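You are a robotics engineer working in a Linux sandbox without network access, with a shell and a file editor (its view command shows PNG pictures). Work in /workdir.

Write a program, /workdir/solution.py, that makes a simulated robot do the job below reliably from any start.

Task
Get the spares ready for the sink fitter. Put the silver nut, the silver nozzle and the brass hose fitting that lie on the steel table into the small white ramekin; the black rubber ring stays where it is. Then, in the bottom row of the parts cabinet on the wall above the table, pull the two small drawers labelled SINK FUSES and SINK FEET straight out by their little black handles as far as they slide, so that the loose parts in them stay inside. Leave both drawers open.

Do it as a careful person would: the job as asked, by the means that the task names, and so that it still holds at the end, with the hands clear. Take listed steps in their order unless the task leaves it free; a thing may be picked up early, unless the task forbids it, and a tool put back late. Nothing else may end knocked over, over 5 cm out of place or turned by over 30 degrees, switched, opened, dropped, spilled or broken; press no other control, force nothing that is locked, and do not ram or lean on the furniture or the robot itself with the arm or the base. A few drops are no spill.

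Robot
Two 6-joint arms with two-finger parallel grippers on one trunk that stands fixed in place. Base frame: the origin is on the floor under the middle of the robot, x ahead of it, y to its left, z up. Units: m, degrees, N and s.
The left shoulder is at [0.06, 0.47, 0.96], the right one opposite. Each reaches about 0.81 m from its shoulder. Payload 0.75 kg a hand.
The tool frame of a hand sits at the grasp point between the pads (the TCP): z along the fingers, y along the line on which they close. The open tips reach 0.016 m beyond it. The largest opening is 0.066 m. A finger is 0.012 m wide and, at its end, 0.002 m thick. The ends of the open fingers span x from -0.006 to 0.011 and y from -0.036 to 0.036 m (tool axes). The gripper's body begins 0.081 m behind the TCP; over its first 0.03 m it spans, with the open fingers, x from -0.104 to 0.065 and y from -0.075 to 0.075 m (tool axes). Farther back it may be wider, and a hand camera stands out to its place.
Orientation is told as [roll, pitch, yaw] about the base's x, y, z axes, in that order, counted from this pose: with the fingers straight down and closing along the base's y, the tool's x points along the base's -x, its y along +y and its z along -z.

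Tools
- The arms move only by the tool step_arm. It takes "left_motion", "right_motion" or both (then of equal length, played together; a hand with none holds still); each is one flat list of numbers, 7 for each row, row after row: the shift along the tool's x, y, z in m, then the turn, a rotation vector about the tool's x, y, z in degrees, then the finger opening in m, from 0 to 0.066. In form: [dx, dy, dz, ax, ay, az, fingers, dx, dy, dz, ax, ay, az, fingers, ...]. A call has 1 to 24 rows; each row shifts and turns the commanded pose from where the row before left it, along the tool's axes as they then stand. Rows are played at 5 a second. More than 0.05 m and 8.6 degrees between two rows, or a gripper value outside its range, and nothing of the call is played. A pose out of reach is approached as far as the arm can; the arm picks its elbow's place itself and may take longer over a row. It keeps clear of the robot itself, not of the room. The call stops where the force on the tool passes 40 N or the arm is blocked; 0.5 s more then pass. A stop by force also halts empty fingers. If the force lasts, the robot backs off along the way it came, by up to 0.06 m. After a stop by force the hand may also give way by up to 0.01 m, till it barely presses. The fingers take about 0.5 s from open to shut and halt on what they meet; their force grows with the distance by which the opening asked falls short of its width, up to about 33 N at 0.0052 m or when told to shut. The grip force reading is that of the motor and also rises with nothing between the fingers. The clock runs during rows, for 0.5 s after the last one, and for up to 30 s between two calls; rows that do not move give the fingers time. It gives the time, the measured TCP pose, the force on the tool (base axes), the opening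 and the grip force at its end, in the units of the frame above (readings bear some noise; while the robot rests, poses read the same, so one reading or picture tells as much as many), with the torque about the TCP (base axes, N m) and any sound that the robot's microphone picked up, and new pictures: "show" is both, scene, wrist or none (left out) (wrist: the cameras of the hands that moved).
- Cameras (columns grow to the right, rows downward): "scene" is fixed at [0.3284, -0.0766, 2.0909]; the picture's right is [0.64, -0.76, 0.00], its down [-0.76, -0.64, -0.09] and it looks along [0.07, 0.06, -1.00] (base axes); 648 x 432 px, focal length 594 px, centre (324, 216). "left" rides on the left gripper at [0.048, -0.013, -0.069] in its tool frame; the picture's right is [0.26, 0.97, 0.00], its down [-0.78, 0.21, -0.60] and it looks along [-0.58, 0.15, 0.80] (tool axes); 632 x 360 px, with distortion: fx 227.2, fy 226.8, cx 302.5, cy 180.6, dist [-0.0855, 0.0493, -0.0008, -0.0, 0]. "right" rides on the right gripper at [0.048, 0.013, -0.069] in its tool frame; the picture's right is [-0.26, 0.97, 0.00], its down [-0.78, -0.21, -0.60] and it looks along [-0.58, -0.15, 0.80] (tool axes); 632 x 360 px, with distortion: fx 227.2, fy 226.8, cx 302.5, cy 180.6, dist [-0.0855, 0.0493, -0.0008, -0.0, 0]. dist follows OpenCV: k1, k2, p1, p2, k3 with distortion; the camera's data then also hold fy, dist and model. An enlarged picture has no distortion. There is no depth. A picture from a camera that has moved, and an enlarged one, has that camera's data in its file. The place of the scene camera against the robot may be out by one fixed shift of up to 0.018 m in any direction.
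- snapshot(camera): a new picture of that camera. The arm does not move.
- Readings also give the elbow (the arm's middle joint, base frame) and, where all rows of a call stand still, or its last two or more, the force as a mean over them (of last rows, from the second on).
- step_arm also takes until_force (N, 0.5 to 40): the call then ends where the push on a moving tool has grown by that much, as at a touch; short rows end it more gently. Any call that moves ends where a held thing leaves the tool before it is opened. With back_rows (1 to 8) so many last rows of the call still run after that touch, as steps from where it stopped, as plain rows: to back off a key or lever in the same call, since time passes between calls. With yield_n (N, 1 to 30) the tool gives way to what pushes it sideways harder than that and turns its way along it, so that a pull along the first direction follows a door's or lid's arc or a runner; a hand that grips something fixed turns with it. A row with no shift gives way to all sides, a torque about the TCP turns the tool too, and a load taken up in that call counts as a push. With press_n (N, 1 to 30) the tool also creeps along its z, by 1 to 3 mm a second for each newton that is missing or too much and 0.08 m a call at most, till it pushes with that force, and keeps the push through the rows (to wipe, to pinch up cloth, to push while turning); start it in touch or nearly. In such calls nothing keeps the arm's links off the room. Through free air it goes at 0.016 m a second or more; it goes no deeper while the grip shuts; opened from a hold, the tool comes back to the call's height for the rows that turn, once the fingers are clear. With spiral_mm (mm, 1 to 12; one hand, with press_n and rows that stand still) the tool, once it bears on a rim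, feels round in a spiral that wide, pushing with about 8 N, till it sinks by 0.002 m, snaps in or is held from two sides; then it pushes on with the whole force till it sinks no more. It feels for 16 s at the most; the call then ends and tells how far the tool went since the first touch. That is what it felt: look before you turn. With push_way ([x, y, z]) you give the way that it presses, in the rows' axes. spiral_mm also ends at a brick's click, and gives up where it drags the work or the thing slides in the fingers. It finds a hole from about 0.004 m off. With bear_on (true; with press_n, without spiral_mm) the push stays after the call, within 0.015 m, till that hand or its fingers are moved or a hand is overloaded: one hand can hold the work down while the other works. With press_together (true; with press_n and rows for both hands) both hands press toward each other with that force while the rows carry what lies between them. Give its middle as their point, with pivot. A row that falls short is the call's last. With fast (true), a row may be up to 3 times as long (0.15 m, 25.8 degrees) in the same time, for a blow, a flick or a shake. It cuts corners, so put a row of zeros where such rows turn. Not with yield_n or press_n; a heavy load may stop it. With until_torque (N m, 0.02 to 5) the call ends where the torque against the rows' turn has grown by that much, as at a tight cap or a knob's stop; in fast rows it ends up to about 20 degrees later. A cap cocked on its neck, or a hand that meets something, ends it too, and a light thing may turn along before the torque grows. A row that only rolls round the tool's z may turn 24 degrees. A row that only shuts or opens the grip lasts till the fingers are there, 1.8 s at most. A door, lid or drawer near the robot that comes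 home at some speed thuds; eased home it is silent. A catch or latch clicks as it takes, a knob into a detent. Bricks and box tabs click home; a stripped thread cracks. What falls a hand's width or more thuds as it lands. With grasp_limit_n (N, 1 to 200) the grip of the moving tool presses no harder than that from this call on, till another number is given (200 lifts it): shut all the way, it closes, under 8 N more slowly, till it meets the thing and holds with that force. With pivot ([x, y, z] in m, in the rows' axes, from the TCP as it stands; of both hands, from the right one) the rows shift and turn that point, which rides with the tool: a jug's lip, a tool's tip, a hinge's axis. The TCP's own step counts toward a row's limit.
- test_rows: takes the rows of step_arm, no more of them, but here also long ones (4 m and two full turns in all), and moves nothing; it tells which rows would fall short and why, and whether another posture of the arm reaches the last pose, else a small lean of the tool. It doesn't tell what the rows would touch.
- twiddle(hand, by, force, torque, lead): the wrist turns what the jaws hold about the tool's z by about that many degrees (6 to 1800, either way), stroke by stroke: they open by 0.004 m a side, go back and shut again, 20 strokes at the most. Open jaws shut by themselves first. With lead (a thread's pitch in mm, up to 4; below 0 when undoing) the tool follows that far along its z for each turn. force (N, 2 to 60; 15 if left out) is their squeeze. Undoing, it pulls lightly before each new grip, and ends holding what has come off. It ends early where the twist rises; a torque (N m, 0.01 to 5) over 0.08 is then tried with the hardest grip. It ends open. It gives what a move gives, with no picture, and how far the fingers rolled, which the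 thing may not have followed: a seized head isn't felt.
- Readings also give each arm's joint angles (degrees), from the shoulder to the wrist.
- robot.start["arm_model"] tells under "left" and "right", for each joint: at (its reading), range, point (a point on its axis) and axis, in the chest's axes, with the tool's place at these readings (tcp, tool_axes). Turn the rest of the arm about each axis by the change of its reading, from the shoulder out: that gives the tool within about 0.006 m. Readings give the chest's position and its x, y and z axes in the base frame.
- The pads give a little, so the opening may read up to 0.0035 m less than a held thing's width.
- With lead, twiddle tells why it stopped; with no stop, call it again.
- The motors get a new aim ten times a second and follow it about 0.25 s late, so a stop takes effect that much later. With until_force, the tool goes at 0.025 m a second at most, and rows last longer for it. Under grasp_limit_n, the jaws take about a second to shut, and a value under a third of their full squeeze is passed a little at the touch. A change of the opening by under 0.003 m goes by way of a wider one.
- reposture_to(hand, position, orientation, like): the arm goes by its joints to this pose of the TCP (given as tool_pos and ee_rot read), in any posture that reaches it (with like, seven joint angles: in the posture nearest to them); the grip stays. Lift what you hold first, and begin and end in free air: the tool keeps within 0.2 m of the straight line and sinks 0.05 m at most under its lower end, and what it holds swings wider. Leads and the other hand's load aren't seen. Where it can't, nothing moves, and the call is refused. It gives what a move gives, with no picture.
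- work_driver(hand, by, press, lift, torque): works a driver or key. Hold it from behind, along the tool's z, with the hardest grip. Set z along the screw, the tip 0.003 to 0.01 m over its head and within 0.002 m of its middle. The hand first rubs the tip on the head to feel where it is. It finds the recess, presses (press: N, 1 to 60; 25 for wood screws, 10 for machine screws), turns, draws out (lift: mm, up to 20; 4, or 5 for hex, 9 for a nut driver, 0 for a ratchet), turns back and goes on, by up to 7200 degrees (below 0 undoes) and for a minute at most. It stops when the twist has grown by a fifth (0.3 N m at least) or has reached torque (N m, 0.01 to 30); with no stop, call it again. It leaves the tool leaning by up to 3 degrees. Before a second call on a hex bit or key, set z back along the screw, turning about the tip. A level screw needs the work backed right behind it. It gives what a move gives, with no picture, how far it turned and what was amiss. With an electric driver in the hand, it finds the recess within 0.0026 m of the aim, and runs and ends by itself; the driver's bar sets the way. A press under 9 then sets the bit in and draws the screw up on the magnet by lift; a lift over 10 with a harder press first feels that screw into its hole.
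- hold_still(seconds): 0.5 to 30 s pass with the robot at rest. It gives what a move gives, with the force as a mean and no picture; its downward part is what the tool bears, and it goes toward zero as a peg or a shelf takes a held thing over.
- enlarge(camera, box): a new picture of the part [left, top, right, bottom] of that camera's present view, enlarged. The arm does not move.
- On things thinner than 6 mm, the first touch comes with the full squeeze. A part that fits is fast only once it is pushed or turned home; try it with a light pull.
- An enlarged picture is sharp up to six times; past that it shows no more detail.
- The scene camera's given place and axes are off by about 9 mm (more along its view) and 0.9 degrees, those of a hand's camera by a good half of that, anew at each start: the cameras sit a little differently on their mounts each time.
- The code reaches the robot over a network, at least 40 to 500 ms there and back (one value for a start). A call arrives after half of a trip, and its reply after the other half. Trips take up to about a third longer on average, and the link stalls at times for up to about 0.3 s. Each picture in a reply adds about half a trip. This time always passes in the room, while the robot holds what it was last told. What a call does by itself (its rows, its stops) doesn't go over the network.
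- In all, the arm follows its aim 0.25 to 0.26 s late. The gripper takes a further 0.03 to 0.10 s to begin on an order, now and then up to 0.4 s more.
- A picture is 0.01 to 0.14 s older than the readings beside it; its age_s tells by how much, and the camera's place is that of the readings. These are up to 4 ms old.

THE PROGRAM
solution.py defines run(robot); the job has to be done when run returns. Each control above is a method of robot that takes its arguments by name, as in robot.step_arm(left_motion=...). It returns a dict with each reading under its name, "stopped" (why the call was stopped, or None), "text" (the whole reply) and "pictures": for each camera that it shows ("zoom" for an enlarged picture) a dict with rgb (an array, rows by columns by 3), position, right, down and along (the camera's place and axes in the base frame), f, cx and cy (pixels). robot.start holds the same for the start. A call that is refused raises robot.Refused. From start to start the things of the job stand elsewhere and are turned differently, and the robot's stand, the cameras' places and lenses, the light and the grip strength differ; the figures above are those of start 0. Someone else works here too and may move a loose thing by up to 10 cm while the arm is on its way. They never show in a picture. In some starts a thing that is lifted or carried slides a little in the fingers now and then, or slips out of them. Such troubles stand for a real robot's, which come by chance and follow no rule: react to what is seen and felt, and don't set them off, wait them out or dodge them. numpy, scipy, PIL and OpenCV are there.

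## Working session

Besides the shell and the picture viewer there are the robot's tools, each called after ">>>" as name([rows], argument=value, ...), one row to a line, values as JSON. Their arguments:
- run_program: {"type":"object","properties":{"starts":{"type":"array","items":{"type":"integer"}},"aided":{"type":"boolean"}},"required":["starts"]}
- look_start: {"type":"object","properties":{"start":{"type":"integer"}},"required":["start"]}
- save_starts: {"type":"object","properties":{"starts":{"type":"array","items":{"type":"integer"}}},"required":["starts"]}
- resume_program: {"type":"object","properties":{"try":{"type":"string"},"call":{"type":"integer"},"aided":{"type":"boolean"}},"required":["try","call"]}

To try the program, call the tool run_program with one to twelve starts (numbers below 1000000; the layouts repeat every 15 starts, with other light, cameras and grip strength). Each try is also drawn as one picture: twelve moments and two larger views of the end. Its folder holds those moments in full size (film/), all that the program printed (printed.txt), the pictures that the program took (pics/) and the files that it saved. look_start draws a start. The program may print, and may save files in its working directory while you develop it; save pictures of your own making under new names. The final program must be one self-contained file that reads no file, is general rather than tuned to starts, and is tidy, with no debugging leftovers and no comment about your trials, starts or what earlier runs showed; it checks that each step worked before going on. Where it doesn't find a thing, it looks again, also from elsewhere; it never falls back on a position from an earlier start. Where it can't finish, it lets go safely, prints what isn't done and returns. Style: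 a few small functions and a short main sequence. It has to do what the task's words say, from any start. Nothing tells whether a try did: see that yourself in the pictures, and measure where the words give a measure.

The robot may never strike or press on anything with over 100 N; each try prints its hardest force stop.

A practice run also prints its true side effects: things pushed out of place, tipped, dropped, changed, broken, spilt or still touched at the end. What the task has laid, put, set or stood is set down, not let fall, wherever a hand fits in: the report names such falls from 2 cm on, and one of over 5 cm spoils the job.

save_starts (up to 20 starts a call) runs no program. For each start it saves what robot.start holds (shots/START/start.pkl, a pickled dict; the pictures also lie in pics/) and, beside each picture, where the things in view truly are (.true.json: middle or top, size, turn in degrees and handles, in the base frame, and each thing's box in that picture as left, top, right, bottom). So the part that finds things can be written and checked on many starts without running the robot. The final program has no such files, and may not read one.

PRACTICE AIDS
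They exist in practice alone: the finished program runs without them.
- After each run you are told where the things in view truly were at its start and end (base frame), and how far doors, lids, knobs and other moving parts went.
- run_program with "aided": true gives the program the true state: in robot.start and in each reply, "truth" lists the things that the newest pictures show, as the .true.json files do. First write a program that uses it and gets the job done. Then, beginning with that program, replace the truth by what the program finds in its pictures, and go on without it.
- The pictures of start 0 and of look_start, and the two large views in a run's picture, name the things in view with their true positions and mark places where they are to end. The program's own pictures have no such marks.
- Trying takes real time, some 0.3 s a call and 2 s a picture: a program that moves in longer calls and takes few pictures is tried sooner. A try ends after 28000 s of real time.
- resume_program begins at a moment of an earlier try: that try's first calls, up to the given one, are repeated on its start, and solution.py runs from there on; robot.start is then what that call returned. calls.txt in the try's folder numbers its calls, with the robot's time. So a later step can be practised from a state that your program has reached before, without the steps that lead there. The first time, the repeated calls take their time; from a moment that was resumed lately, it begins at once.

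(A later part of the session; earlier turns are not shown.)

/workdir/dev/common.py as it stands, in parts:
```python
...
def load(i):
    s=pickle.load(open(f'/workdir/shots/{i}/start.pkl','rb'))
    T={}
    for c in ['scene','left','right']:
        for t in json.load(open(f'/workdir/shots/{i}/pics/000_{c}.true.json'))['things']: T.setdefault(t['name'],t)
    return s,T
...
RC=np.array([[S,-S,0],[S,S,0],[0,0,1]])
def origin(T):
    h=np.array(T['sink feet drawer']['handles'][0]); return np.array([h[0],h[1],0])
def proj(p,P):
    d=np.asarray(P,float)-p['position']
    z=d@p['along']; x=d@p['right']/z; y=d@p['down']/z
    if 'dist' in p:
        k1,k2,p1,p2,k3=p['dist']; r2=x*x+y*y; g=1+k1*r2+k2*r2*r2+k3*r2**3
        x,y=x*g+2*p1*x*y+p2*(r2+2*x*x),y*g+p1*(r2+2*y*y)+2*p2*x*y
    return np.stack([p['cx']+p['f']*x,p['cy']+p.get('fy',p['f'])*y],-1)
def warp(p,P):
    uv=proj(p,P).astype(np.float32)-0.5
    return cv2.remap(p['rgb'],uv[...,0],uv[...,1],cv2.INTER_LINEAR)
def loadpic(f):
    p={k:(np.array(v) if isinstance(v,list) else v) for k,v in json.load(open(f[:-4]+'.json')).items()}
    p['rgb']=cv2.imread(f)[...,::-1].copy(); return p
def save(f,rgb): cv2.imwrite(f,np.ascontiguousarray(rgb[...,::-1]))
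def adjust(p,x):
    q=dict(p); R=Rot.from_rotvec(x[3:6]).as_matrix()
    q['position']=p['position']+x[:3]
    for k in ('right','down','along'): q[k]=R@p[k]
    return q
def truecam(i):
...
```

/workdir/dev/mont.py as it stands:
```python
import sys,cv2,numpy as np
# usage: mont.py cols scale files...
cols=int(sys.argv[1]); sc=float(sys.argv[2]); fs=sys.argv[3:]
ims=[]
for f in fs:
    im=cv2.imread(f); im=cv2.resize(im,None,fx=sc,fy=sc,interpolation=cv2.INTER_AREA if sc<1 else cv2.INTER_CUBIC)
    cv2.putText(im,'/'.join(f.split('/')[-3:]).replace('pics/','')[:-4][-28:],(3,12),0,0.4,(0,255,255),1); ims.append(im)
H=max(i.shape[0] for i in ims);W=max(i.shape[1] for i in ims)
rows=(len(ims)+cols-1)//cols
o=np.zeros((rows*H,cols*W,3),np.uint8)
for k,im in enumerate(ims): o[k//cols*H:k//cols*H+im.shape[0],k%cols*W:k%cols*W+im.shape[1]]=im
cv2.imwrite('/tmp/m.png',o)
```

View /tmp/m1.png

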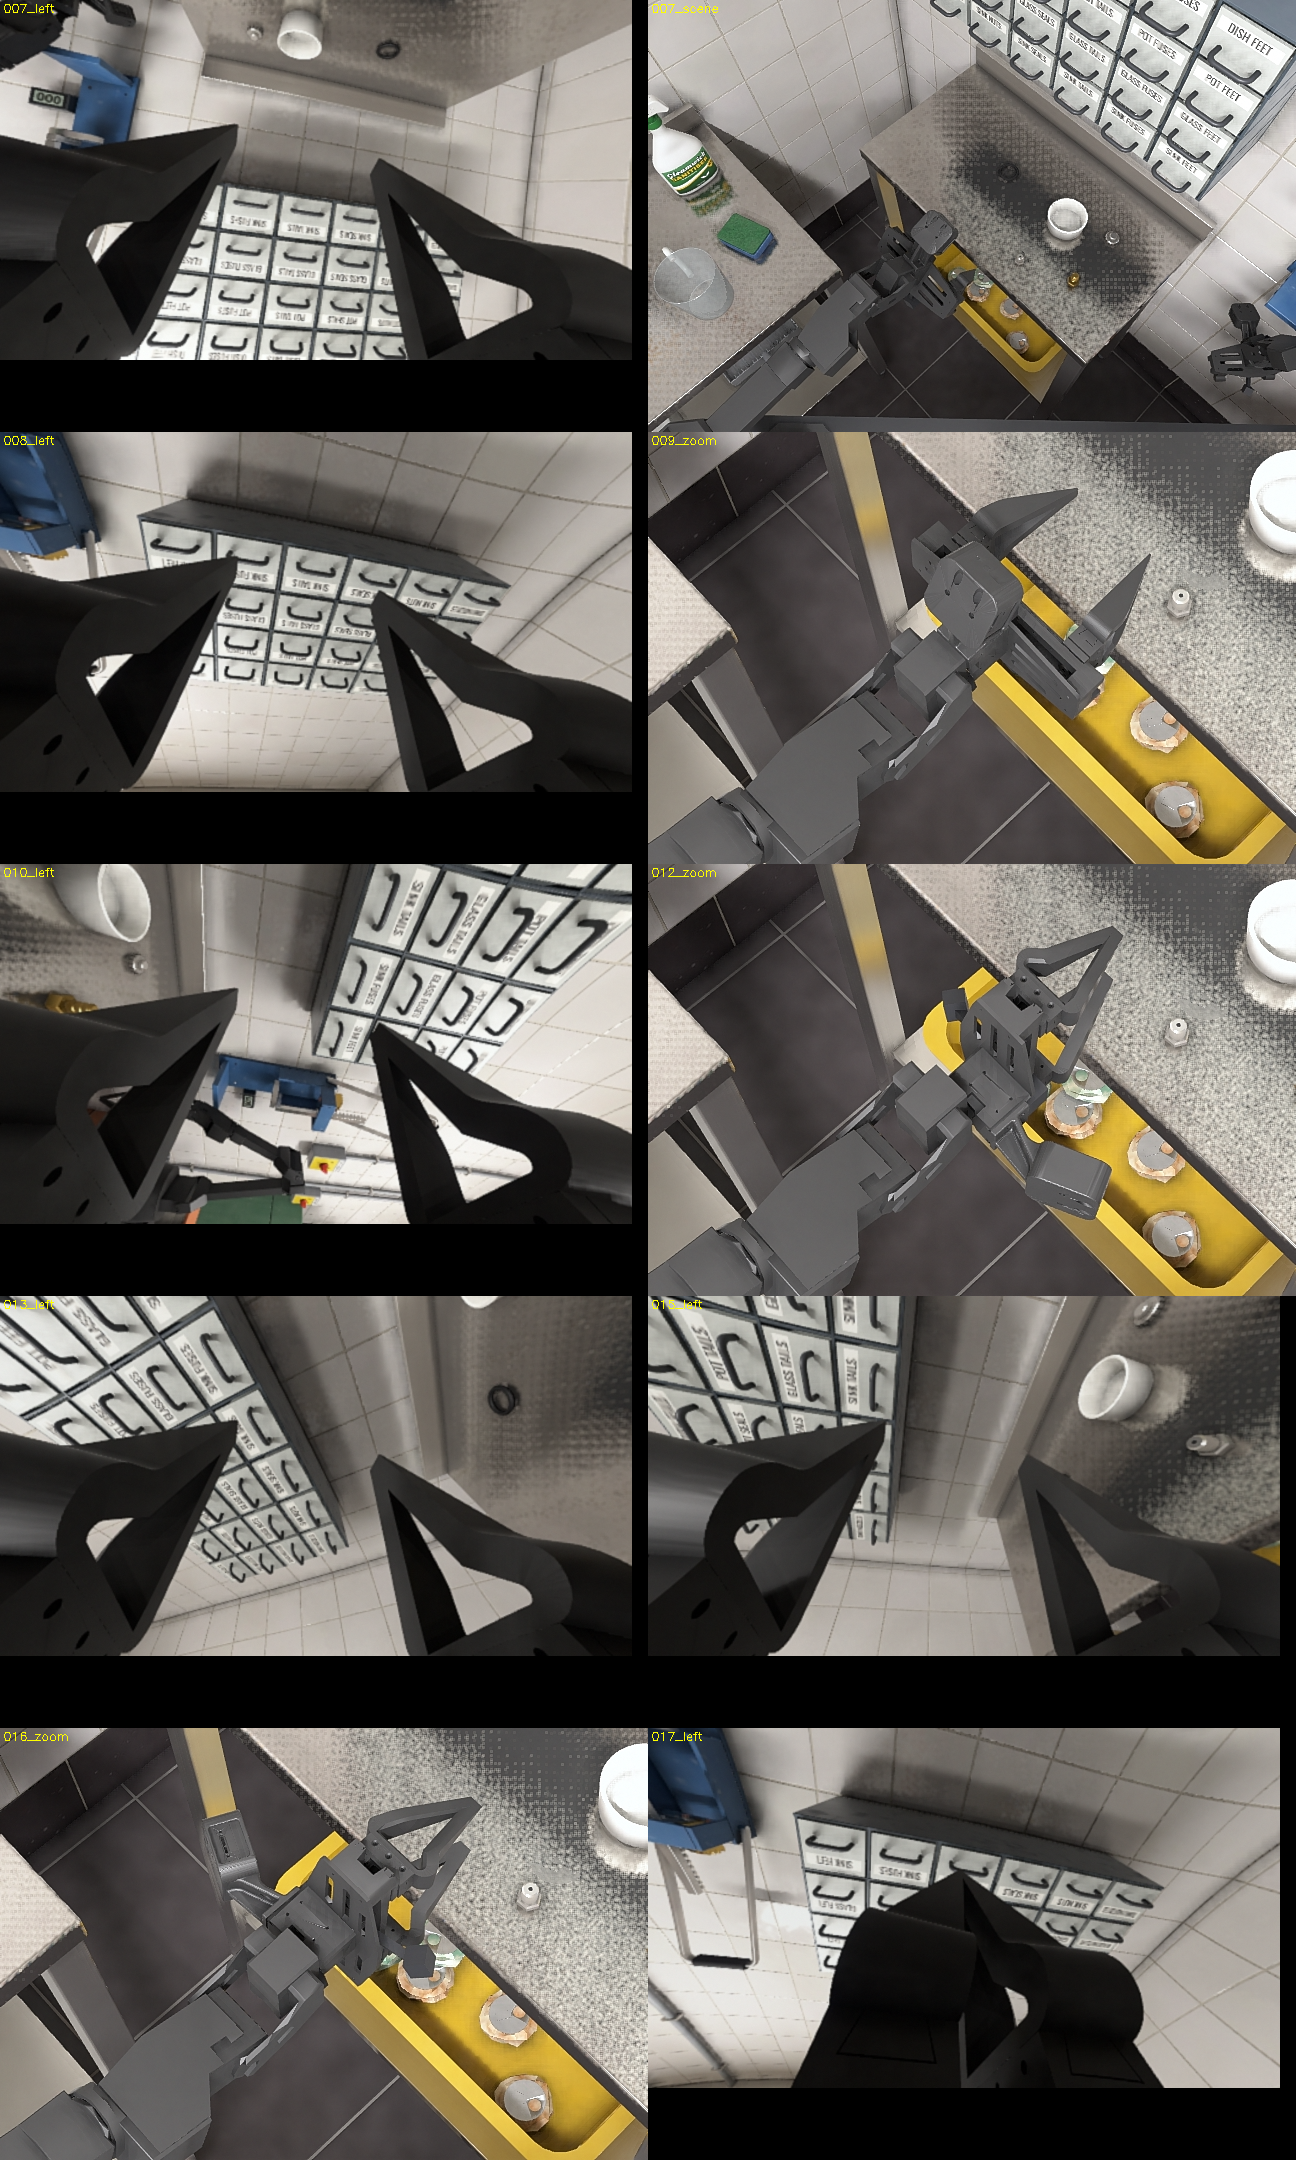

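View /tmp/m.png

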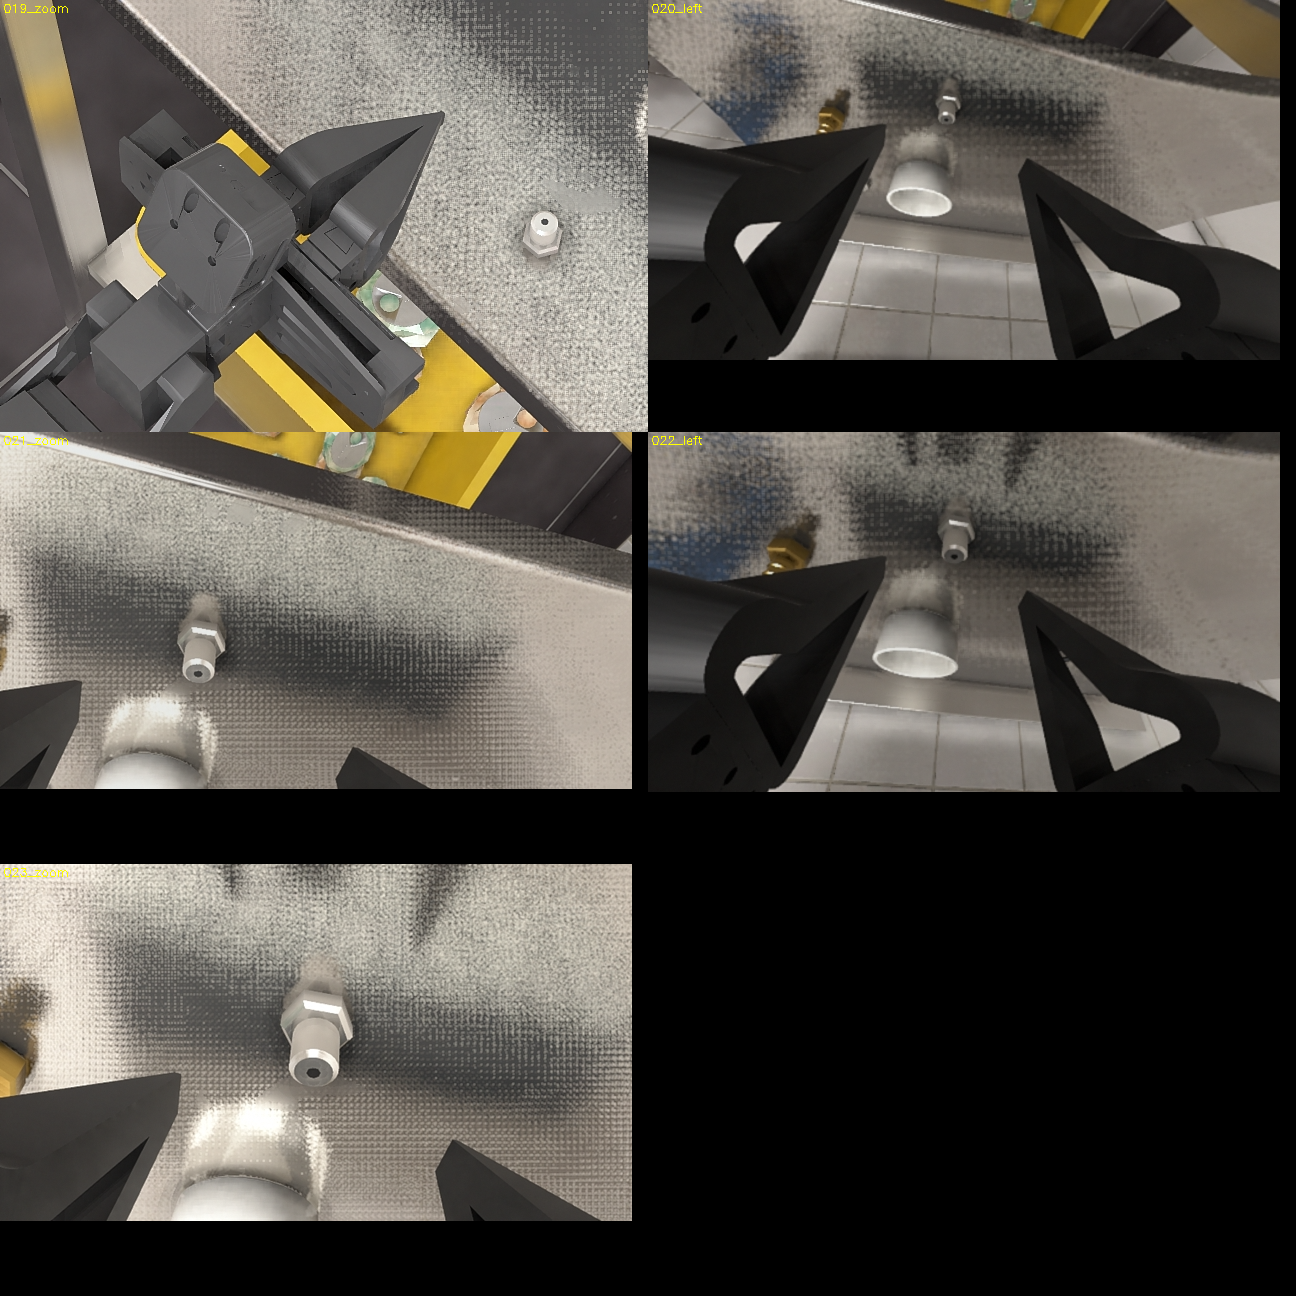

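```bash
cd /workdir/dev; python3 -c "
from common import *
DOWN=np.diag([-1.,1,-1])
r=pickle.load(open('../runs/003_start8/r0.pkl','rb'))
print(r['truth'][:2])
s,T=load(8); p0=s['pictures']['scene']; pt,res=truecam(8)
out=[]
for roll,f,pl in ((0,'009','yz'),(90,'012','xz'),(-90,'016','xz')):
    r=pickle.load(open(f'../runs/003_start8/r{roll}.pkl','rb'))
    p=adjust(loadpic(f'../runs/003_start8/pics/{f}_zoom.png'),res.x)
    t=np.array(r['left_tool_pos']);R=Rot.from_euler('xyz',r['left_ee_rot'],degrees=True).as_matrix()@DOWN
    a,z=np.meshgrid(np.arange(-0.13,0.13,0.0006),np.arange(0.05,-0.3,-0.0006))
    P=np.stack([a,0*a,z] if pl=='xz' else [0*a,a,z],-1)@R.T+t
    im=warp(p,P); im=(255*(im/255.)**0.6).astype(np.uint8)
    for x in np.arange(-0.12,0.121,0.02):
        for y in np.arange(-0.28,0.05,0.02):
            c=(int(round((x+0.13)/0.0006)),int(round((0.05-y)/0.0006))); cv2.circle(im,c,1,(255,0,0),-1)
            if abs(x+0.12)<1e-6: cv2.putText(im,'%d'%round(y*1000),(c[0]-15,c[1]-2),0,0.35,(0,0,255))
            if abs(y-0.04)<1e-6: cv2.putText(im,'%d'%round(x*1000),(c[0]-10,c[1]-4),0,0.35,(0,0,255))
    out.append(im)
save('/tmp/m.png',np.hstack(out))
"
```

```text
[{'name': 'wash arm nut', 'centre': [0.545, -0.151, 0.888], 'size': [0.03, 0.03, 0.017], 'yaw': 67.0, 'tilt': 0, 'foot_top_z': [0.88, 0.897]}, {'name': 'ramekin', 'centre': [0.578, -0.052, 0.901], 'size': [0.087, 0.087, 0.042], 'yaw': 175.0, 'tilt': 0, 'foot_top_z': [0.88, 0.922]}]
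```

View /tmp/m.png

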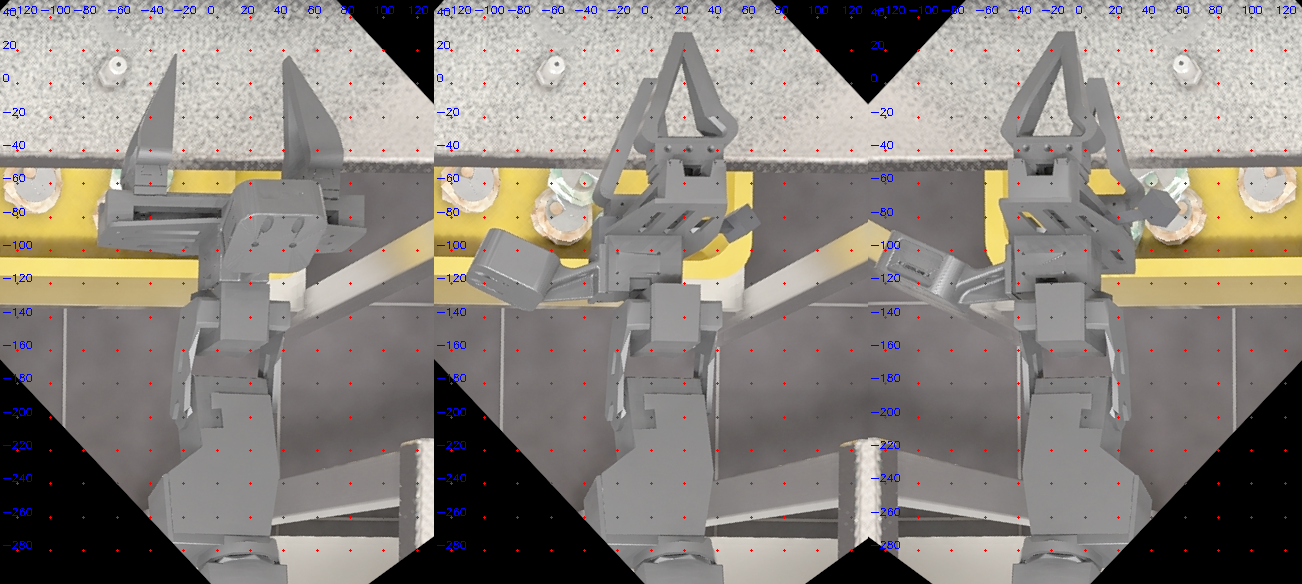

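```bash
cd /workdir/dev; cat > ov.py <<'EOF'
from common import *
import itertools,sys
BOX={'table':[[-0.085,-0.19,0.84],[0.605,0.21,0.88]],'splash':[[-0.085,-0.19,0.88],[0.605,-0.165,0.96]],
'cab':[[-0.056,-0.19,1.19],[0.581,-0.027,1.535]],'crush':[[-0.36,-0.19,1.03],[-0.24,-0.06,1.45]],'counter':[[0.385,0.43,0.84],[0.9,1.3,0.88]]}
def drawbox(im,p,o,b,sc,col):
    b=np.array(b); C=np.array(list(itertools.product(*b.T)))
    for i in range(8):
        for j in range(i):
            if (C[i]!=C[j]).sum()==1:
                L=np.linspace(C[i],C[j],20)@RC.T+o
                cv2.polylines(im,[np.round((proj(p,L)*sc-0.5)*8).astype(np.int32)],False,col,1,cv2.LINE_AA,3)
if __name__=='__main__':
    out=[]
    for i in [7,11,12,14,6,0]:
        s,T=load(i);o=origin(T);p,_=truecam(i); im=p['rgb'].copy()
        for b in BOX.values(): drawbox(im,p,o,b,1,(255,0,0))
        out.append(im)
    save('/tmp/m.png',np.vstack([np.hstack(out[k:k+2]) for k in (0,2,4)]))
EOF
python3 ov.py
```

```text
(no output)
```

View /tmp/m.png

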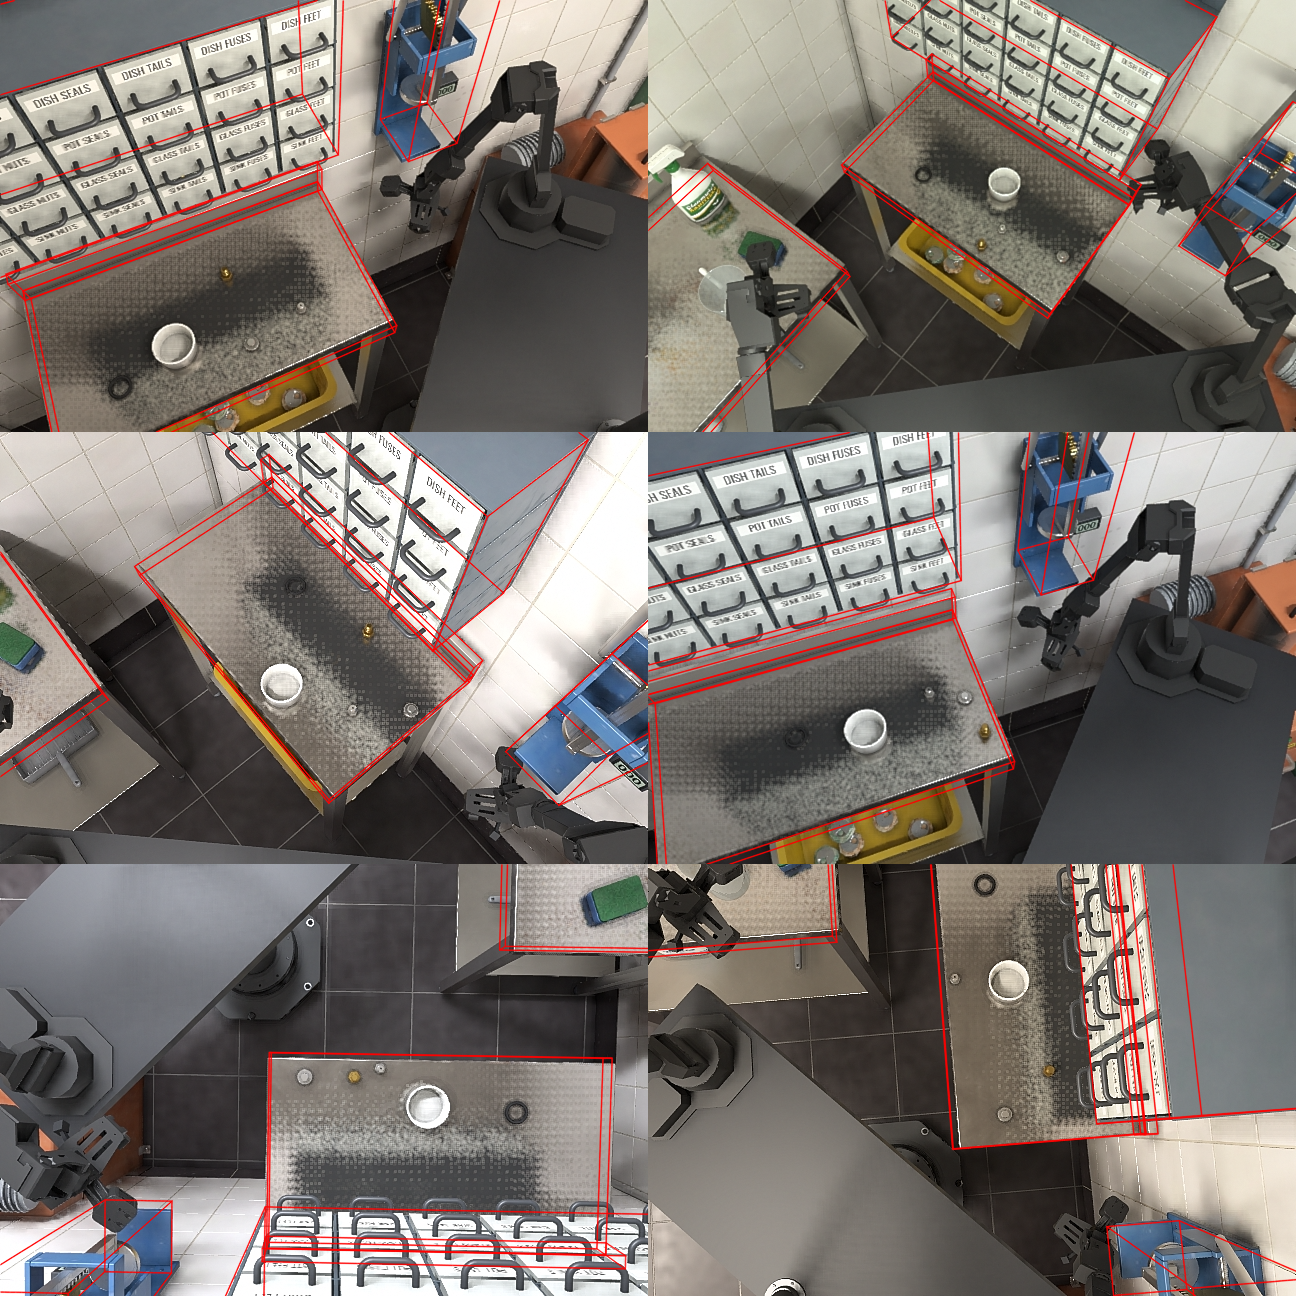

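```bash
cd /workdir
cd dev; python3 -c "
from common import *
out=[]
for i in [3,5,7,15]:
    s,T=load(i); p,_=truecam(i)
    y,x=np.meshgrid(np.arange(0.75,-0.75,-0.0025),np.arange(0.4,-0.3,-0.0025))
    im=warp(p,np.stack([x,y,np.full_like(x,0.833)],-1)).copy()
    for a in np.arange(-0.7,0.71,0.1):
        X=int(round((0.75-a)/0.0025)); cv2.putText(im,'%.1f'%a,(X-10,12),0,0.35,(255,0,0))
        for b in np.arange(-0.3,0.4,0.1):
            Y=int(round((0.4-b)/0.0025)); cv2.circle(im,(X,Y),1,(0,255,255),-1); cv2.putText(im,'%.1f'%b,(0,Y+4),0,0.35,(255,0,0))
    out.append(im)
save('/tmp/m.png',np.vstack([np.hstack(out[:2]),np.hstack(out[2:])]))
"
```

```text
(no output)
```

View /tmp/m.png

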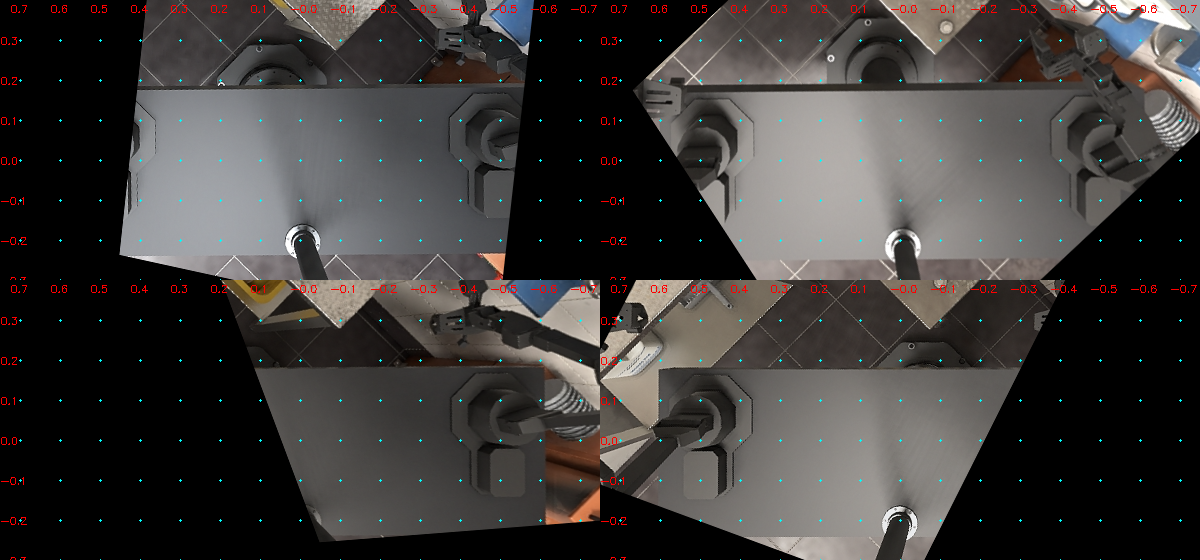

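```bash
cd /workdir/dev; cat > p1_model.py <<'EOF'
"""Put three spares into the ramekin, then pull two cabinet drawers fully open.

Places come from the pictures alone. The constants are the shapes of the robot,
the furniture and the parts, in metres.
"""
import itertools
from dataclasses import dataclass, field

import cv2
import numpy as np
from scipy.optimize import least_squares
from scipy.spatial.transform import Rotation

# The robot.
SHOULDER = {"left": np.array([0.06, 0.47, 0.96]), "right": np.array([0.06, -0.47, 0.96])}
UPPER_ARM, FOREARM, HAND = 0.3059, 0.3, 0.1997
JOINT_LOW = np.radians([-170, -88, 8, -170, 10, -168])
JOINT_HIGH = np.radians([170, 80, 163, 170, 122, 168])
PLATE = np.array([[-0.24, -0.61, 0.0], [0.18, 0.61, 0.835]])
OPEN = 0.066

# The furniture, in the room frame: its origin is on the floor under the handle of the
# cabinet's bottom right drawer, x runs left along the wall and y out of the wall.
TABLE_Z = 0.88
TABLE = np.array([[-0.085, -0.165], [0.605, 0.208]])
FURNITURE = np.array([
    [[-1.5, -0.6, 0.0], [1.5, -0.19, 2.5]],       # wall
    [[-0.085, -0.19, 0.0], [0.605, -0.165, 0.96]],  # splashback
    [[-0.056, -0.19, 1.19], [0.581, -0.025, 1.54]],  # cabinet
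    [[-0.035, -0.19, 1.22], [0.56, 0.004, 1.49]],  # its handles
    [[-0.35, -0.19, 1.02], [-0.245, -0.065, 1.7]],  # can crusher
    [[-0.39, -0.19, 1.15], [-0.24, -0.06, 1.7]],  # its head
    [[0.385, 0.43, 0.0], [1.2, 1.5, 0.92]],       # side counter
    [[0.46, 0.45, 0.0], [1.2, 1.5, 1.03]],        # what stands on it
    [[0.6, 0.43, 0.0], [1.2, 1.5, 1.2]],
])
HANDLE_Z, COLUMN, ROW, TRAVEL = 1.228, 0.105, 0.085, 0.13


class Trouble(Exception):
    """A step did not work out."""


# ---------------------------------------------------------------- geometry

def rot(axes, angles):
    return Rotation.from_euler(axes, angles, degrees=True).as_matrix()


def frame(place, turn=np.eye(3)):
    pose = np.eye(4)
    pose[:3, :3], pose[:3, 3] = turn, place
    return pose


def apply(pose, points):
    return np.asarray(points) @ pose[:3, :3].T + pose[:3, 3]


def unit(v):
    return v / np.maximum(np.linalg.norm(v, axis=-1, keepdims=True), 1e-12)


def shifted(pose, by):
    return frame(pose[:3, 3] + by, pose[:3, :3])


def pointing(heading, pitch):
    """Tool axes with level jaws and the fingers `pitch` degrees below the horizon."""
    return rot("ZY", [heading, 90 + pitch])


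def forward(side, q):
    """Elbow places, wrist places, tool places and tool axes for rows of joint angles."""
    q = np.atleast_2d(q)
    upper = Rotation.from_euler("ZY", q[:, :2])
    fore = upper * Rotation.from_rotvec(q[:, 2:3] * [0, 1, 0])
    tool = (fore * Rotation.from_euler("ZYZ", q[:, 3:])).as_matrix()
    elbow = SHOULDER[side] + upper.apply([0, 0, UPPER_ARM])
    wrist = elbow + fore.apply([0, 0, FOREARM])
    return elbow, wrist, wrist + HAND * tool[:, :, 2], tool


def inverse(side, pose):
    """Joint angles for a tool pose; NaN where it is out of reach."""
    x, y, z = pose[:3, 3] - HAND * pose[:3, 2] - SHOULDER[side]
    cos = (x * x + y * y + z * z - UPPER_ARM ** 2 - FOREARM ** 2) / (2 * UPPER_ARM * FOREARM)
    bend = np.arccos(cos) if abs(cos) < 1 else np.nan
    lean = np.arctan2(np.hypot(x, y), z) - np.arctan2(FOREARM * np.sin(bend), UPPER_ARM + FOREARM * cos)
    heading, s, c = np.arctan2(y, x), np.sin(lean + bend), np.cos(lean + bend)
    ch, sh = np.cos(heading), np.sin(heading)
    m = np.array([[ch * c, sh * c, -s], [-sh, ch, 0], [ch * s, sh * s, c]]) @ pose[:3, :3]
    return np.array([heading, lean, bend, np.arctan2(m[1, 2], m[0, 2]),
                     np.arccos(np.clip(m[2, 2], -1, 1)), np.arctan2(m[2, 1], -m[2, 0])])


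def reachable(q):
    return bool(np.all((q > JOINT_LOW) & (q < JOINT_HIGH)))


def gripper_balls(opening):
    """Balls (x, y, z, radius) in the tool frame that stand for the gripper."""
    balls = []
    for back, side, edge, outer in itertools.product(np.linspace(0, 0.06, 13), (-1, 1), (-1, 1), (0, 1)):
        balls.append([0.002 + edge * (0.007 + 0.36 * back),
                      side * (opening / 2 + outer * (0.002 + 0.47 * back)), 0.016 - back, 0])
    balls += [[x, y, -0.09, 0.018] for x in (-0.01, 0.01) for y in np.linspace(-0.062, 0.062, 7)]
    balls += [[0.052, y, -0.08, 0.014] for y in (-0.013, 0.013)]
    balls += [[-0.098, 0, -0.11, 0.03], [-0.065, 0, -0.12, 0.025]]
    balls += [[0, 0, z, 0.038] for z in (-0.125, -0.16, -0.2)]
    return np.array(balls)


def arm_balls(side, q, opening):
    """Centres (pose, ball, xyz) and radii of the balls that stand for a whole arm."""
    elbow, wrist, tcp, axes = forward(side, q)
    hand = gripper_balls(opening)
    along = np.linspace(0, 1, 9)[None, :, None]
    centres = [tcp[:, None] + np.einsum("nij,bj->nbi", axes, hand[:, :3]),
               elbow[:, None] + along * (wrist - elbow)[:, None],
               elbow[:, None] + 0.6 * along * (SHOULDER[side] - elbow)[:, None]]
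    return np.concatenate(centres, 1), np.r_[hand[:, 3], np.full(18, 0.045)]


def box_gap(points, box):
    beyond = np.maximum(box[0] - points, points - box[1])
    return np.linalg.norm(np.maximum(beyond, 0), axis=-1) + np.minimum(beyond.max(-1), 0)


def post_gap(points, post):
    """Distance to an upright tube (x, y, mean radius, half wall, top)."""
    x, y, radius, wall, top = post
    beyond = np.stack([abs(np.hypot(points[..., 0] - x, points[..., 1] - y) - radius) - wall,
                       points[..., 2] - top], -1)
    return np.linalg.norm(np.maximum(beyond, 0), axis=-1) + np.minimum(beyond.max(-1), 0)
EOF
cat > t_reach.py <<'EOF'
from p1_model import *
from common import load, origin, RC
def gaps(side,q,op,room,posts):
    c,r=arm_balls(side,q,op); L=apply(np.linalg.inv(room),c)
    f=min((box_gap(L,b)-r).min() for b in FURNITURE)
    t=(box_gap(L,np.c_[TABLE,[0,TABLE_Z]])-r)[:,104:].min()
    p=min([(post_gap(c,p)-r).min() for p in posts]+[1])
    return f,t,p
for i in range(15):
    s,T=load(i); room=frame(origin(T),RC)
    for side in ('left','right'):
        P=frame(s[side+'_tool_pos'],rot('xyz',s[side+'_ee_rot'])@np.diag([-1.,1,-1])); q=inverse(side,P)
        if side=='right': print(i,'start',np.round(np.degrees(q),1),np.round(gaps(side,q,OPEN,room,[]),3))
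    names=['wash arm nut','rinse nozzle','hose tail','ramekin']
    posts={n:(*T[n]['centre'][:2],0.0405 if n=='ramekin' else 0,0.003 if n=='ramekin' else T[n]['size'][0]/2,T[n]['foot_top_z'][1]) for n in names}
    for n in names:
        line=f'   {n:13s}'
        for side in ('left','right'):
            g=np.array([*T[n]['centre'][:2],{'wash arm nut':0.893,'rinse nozzle':0.895,'hose tail':0.905,'ramekin':0.903}[n]])
            d=g-SHOULDER[side]; az=np.degrees(np.arctan2(d[1],d[0])); ok=[]
            for pitch in range(35,91,5):
                best=-1
                for dy in (0,-15,15,-30,30,-45,45):
                    R=pointing(az+dy,pitch); P=frame(g-R@[0.002,0,0.009],R); q=inverse(side,P)
                    if reachable(q):
                        f,t,p=gaps(side,q,0.02 if n=='ramekin' else 0.036,room,[v for k,v in posts.items() if (k!=n if n!='ramekin' else k==n)])
                        best=max(best,min(f-0.02,t,p))
                if best>-1: ok.append(f'{pitch}:{best*1000:.0f}')
            line+=f' | {side[0]} {np.hypot(*d[:2]):.3f} '+' '.join(ok[-4:])
        print(line)
EOF
python3 t_reach.py
```

```text
0 start [1.44e+01 2.50e+01 1.33e+02 1.00e-01 2.21e+01 1.42e+01] [-0.016  0.125  1.   ]
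   wash arm nut  | l 0.662 50:35 55:43 60:51 65:59 | r 0.494 75:73 80:78 85:78 90:73
   rinse nozzle  | l 0.572 75:58 80:55 85:51 90:47 | r 0.796 
   hose tail     | l 0.744 35:21 40:30 | r 0.581 75:36 80:29 85:20 90:15
   ramekin       | l 0.678 45:-2 50:-1 55:-1 60:-1 | r 0.768 35:-3
1 start [1.440e+01 2.510e+01 1.331e+02 1.000e-01 2.200e+01 1.410e+01] [-0.016  0.125  1.   ]
   wash arm nut  | l 0.592 70:70 75:74 80:78 85:76 | r 0.552 75:72 80:78 85:79 90:75
   rinse nozzle  | l 0.767 35:11 | r 0.491 75:43 80:31 85:21 90:15
   hose tail     | l 0.765 35:21 | r 0.596 70:37 75:28 80:19 85:13
   ramekin       | l 0.617 65:-2 70:1 75:3 80:4 | r 0.707 40:-3 45:-2 50:-1 55:-1
2 start [ 14.4  25.  133.    0.   22.   14.1] [-0.016  0.125  1.   ]
   wash arm nut  | l 0.642 55:43 60:51 65:59 70:59 | r 0.492 75:73 80:78 85:77 90:74
   rinse nozzle  | l 0.593 70:68 75:72 80:70 85:68 | r 0.592 70:52 75:59 80:66 85:69
   hose tail     | l 0.772  | r 0.537 75:23 80:14 85:7 90:4
   ramekin       | l 0.835  | r 0.705 40:-3 45:-2 50:-1 55:-1
3 start [1.43e+01 2.51e+01 1.33e+02 1.00e-01 2.21e+01 1.40e+01] [-0.017  0.126  1.   ]
   wash arm nut  | l 0.560 75:39 80:37 85:35 90:33 | r 0.689 45:22 50:19 55:20 60:20
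   rinse nozzle  | l 0.616 65:22 70:24 75:27 80:29 | r 0.673 50:26 55:18 60:22 65:18
   hose tail     | l 0.655 55:55 60:63 65:71 70:62 | r 0.559 75:80 80:76 85:72 90:70
   ramekin       | l 0.601 65:-2 70:1 75:3 80:4 | r 0.809 
4 start [14.2 28.  61.2  0.1 91.5 14.2] [-0.03   0.227  1.   ]
   wash arm nut  | l 0.652 55:49 60:55 65:59 70:57 | r 0.551 75:72 80:72 85:70 90:67
   rinse nozzle  | l 0.697 40:14 45:19 50:24 55:20 | r 0.630 60:44 65:44 70:45 75:42
   hose tail     | l 0.793  | r 0.730 35:21 40:30 45:39
   ramekin       | l 0.651 55:-1 60:-1 65:-2 70:1 | r 0.727 35:-3 40:-3 45:-2 50:-1
5 start [ 30.3  -6.9 130.   -2.7  20.6   5.3] [-0.014  0.176  1.   ]
   wash arm nut  | l 0.639 60:52 65:59 70:59 75:53 | r 0.465 75:78 80:75 85:72 90:64
   rinse nozzle  | l 0.725 35:11 40:20 45:27 50:32 | r 0.644 55:27 60:32 65:38 70:42
   hose tail     | l 0.664 50:47 55:55 60:63 65:60 | r 0.552 75:69 80:71 85:67 90:63
   ramekin       | l 0.728 35:-3 40:-3 45:-2 | r 0.757 35:-3 40:-3
6 start [ 1.420e+01 -8.000e+00  7.960e+01 -1.000e-01  1.088e+02  1.420e+01] [0.01  0.387 1.   ]
   wash arm nut  | l 0.694 45:50 50:50 55:53 60:43 | r 0.506 75:72 80:73 85:70 90:64
   rinse nozzle  | l 0.656 55:27 60:27 65:22 70:13 | r 0.658 55:3 60:6 65:9 70:6
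   hose tail     | l 0.676 45:21 50:21 55:21 60:21 | r 0.606 65:36 70:36 75:36 80:36
   ramekin       | l 0.734 35:-3 40:-3 45:-2 | r 0.753 35:-3 40:-3
7 start [ 14.5  25.  133.1  -0.2  22.1  14.3] [-0.016  0.125  1.   ]
   wash arm nut  | l 0.615 65:59 70:66 75:70 80:68 | r 0.722 35:9 40:18 45:20 50:26
   rinse nozzle  | l 0.643 55:45 60:53 65:61 70:68 | r 0.598 70:68 75:74 80:80 85:80
   hose tail     | l 0.781  | r 0.723 35:21 40:30 45:39 50:27
   ramekin       | l 0.693 45:-2 50:-1 55:-1 60:-1 | r 0.861 
8 start [ 14.4  25.  133.   -0.2  22.1  14.2] [-0.017  0.125  1.   ]
   wash arm nut  | l 0.788  | r 0.581 75:23 80:22 85:20 90:16
   rinse nozzle  | l 0.602 70:68 75:70 80:66 85:64 | r 0.674 50:37 55:35 60:37 65:40
   hose tail     | l 0.655 55:55 60:63 65:71 70:58 | r 0.561 75:78 80:76 85:73 90:69
   ramekin       | l 0.735 35:-3 40:-3 45:-2 | r 0.666 50:-1 55:-1 60:-1 65:-2
9 start [ 1.420e+01 -8.000e+00  7.960e+01  1.000e-01  1.089e+02  1.410e+01] [0.01  0.387 1.   ]
   wash arm nut  | l 0.692 45:39 50:41 55:44 60:39 | r 0.609 65:55 70:55 75:54 80:53
   rinse nozzle  | l 0.727 35:8 40:14 45:20 50:13 | r 0.675 50:20 55:20 60:19 65:16
   hose tail     | l 0.787  | r 0.674 50:29 55:27 60:26 65:25
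   ramekin       | l 0.706 40:-3 45:-2 50:-1 55:-1 | r 0.796 
10 start [ 14.4  25.  133.   -0.3  22.   14.3] [-0.016  0.125  1.   ]
   wash arm nut  | l 0.590 70:58 75:57 80:58 85:54 | r 0.615 65:35 70:34 75:34 80:34
   rinse nozzle  | l 0.674 50:16 55:16 60:16 65:18 | r 0.670 50:7 55:12 60:18 65:23
   hose tail     | l 0.671 50:30 55:38 60:40 65:43 | r 0.582 75:45 80:45 85:49 90:47
   ramekin       | l 0.610 65:-2 70:1 75:3 80:4 | r 0.763 35:-3
11 start [14.2 28.  61.2  0.  91.6 14.1] [-0.03   0.226  1.   ]
   wash arm nut  | l 0.741 35:9 40:18 45:27 | r 0.492 75:73 80:78 85:69 90:60
   rinse nozzle  | l 0.687 45:5 50:6 55:9 60:14 | r 0.657 55:37 60:36 65:31 70:22
   hose tail     | l 0.619 65:51 70:52 75:52 80:47 | r 0.674 50:36 55:34 60:34 65:26
   ramekin       | l 0.791  | r 0.735 35:-3 40:-3 45:-2
12 start [ 14.4  25.1 132.9   0.   22.   14. ] [-0.017  0.125  1.   ]
   wash arm nut  | l 0.796  | r 0.474 75:27 80:20 85:10 90:3
   rinse nozzle  | l 0.691 45:29 50:37 55:45 60:44 | r 0.538 75:66 80:64 85:55 90:50
   hose tail     | l 0.821  | r 0.667 50:42 55:42 60:27 65:16
   ramekin       | l 0.600 70:1 75:3 80:4 85:5 | r 0.669 50:-1 55:-1 60:-1 65:-2
13 start [14.2 27.9 61.2  0.1 91.6 14.1] [-0.03   0.227  1.   ]
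   wash arm nut  | l 0.689 45:31 50:38 55:45 60:52 | r 0.456 75:84 80:86 85:89 90:91
   rinse nozzle  | l 0.660 50:39 55:46 60:53 65:61 | r 0.657 55:45 60:53 65:61 70:68
   hose tail     | l 0.823  | r 0.624 60:53 65:50 70:37 75:22
   ramekin       | l 0.800  | r 0.742 35:-3 40:-3 45:-2
14 start [ 14.4  25.1 133.   -0.2  22.   14.2] [-0.016  0.125  1.   ]
   wash arm nut  | l 0.718 35:9 40:12 45:12 50:6 | r 0.482 75:41 80:40 85:39 90:39
   rinse nozzle  | l 0.738 35:11 40:20 45:24 | r 0.553 75:39 80:35 85:28 90:26
   hose tail     | l 0.634 60:64 65:68 70:69 75:67 | r 0.473 75:55 80:54 85:53 90:53
   ramekin       | l 0.679 45:-2 50:-1 55:-1 60:-1 | r 0.699 40:-3 45:-2 50:-1 55:-1
```

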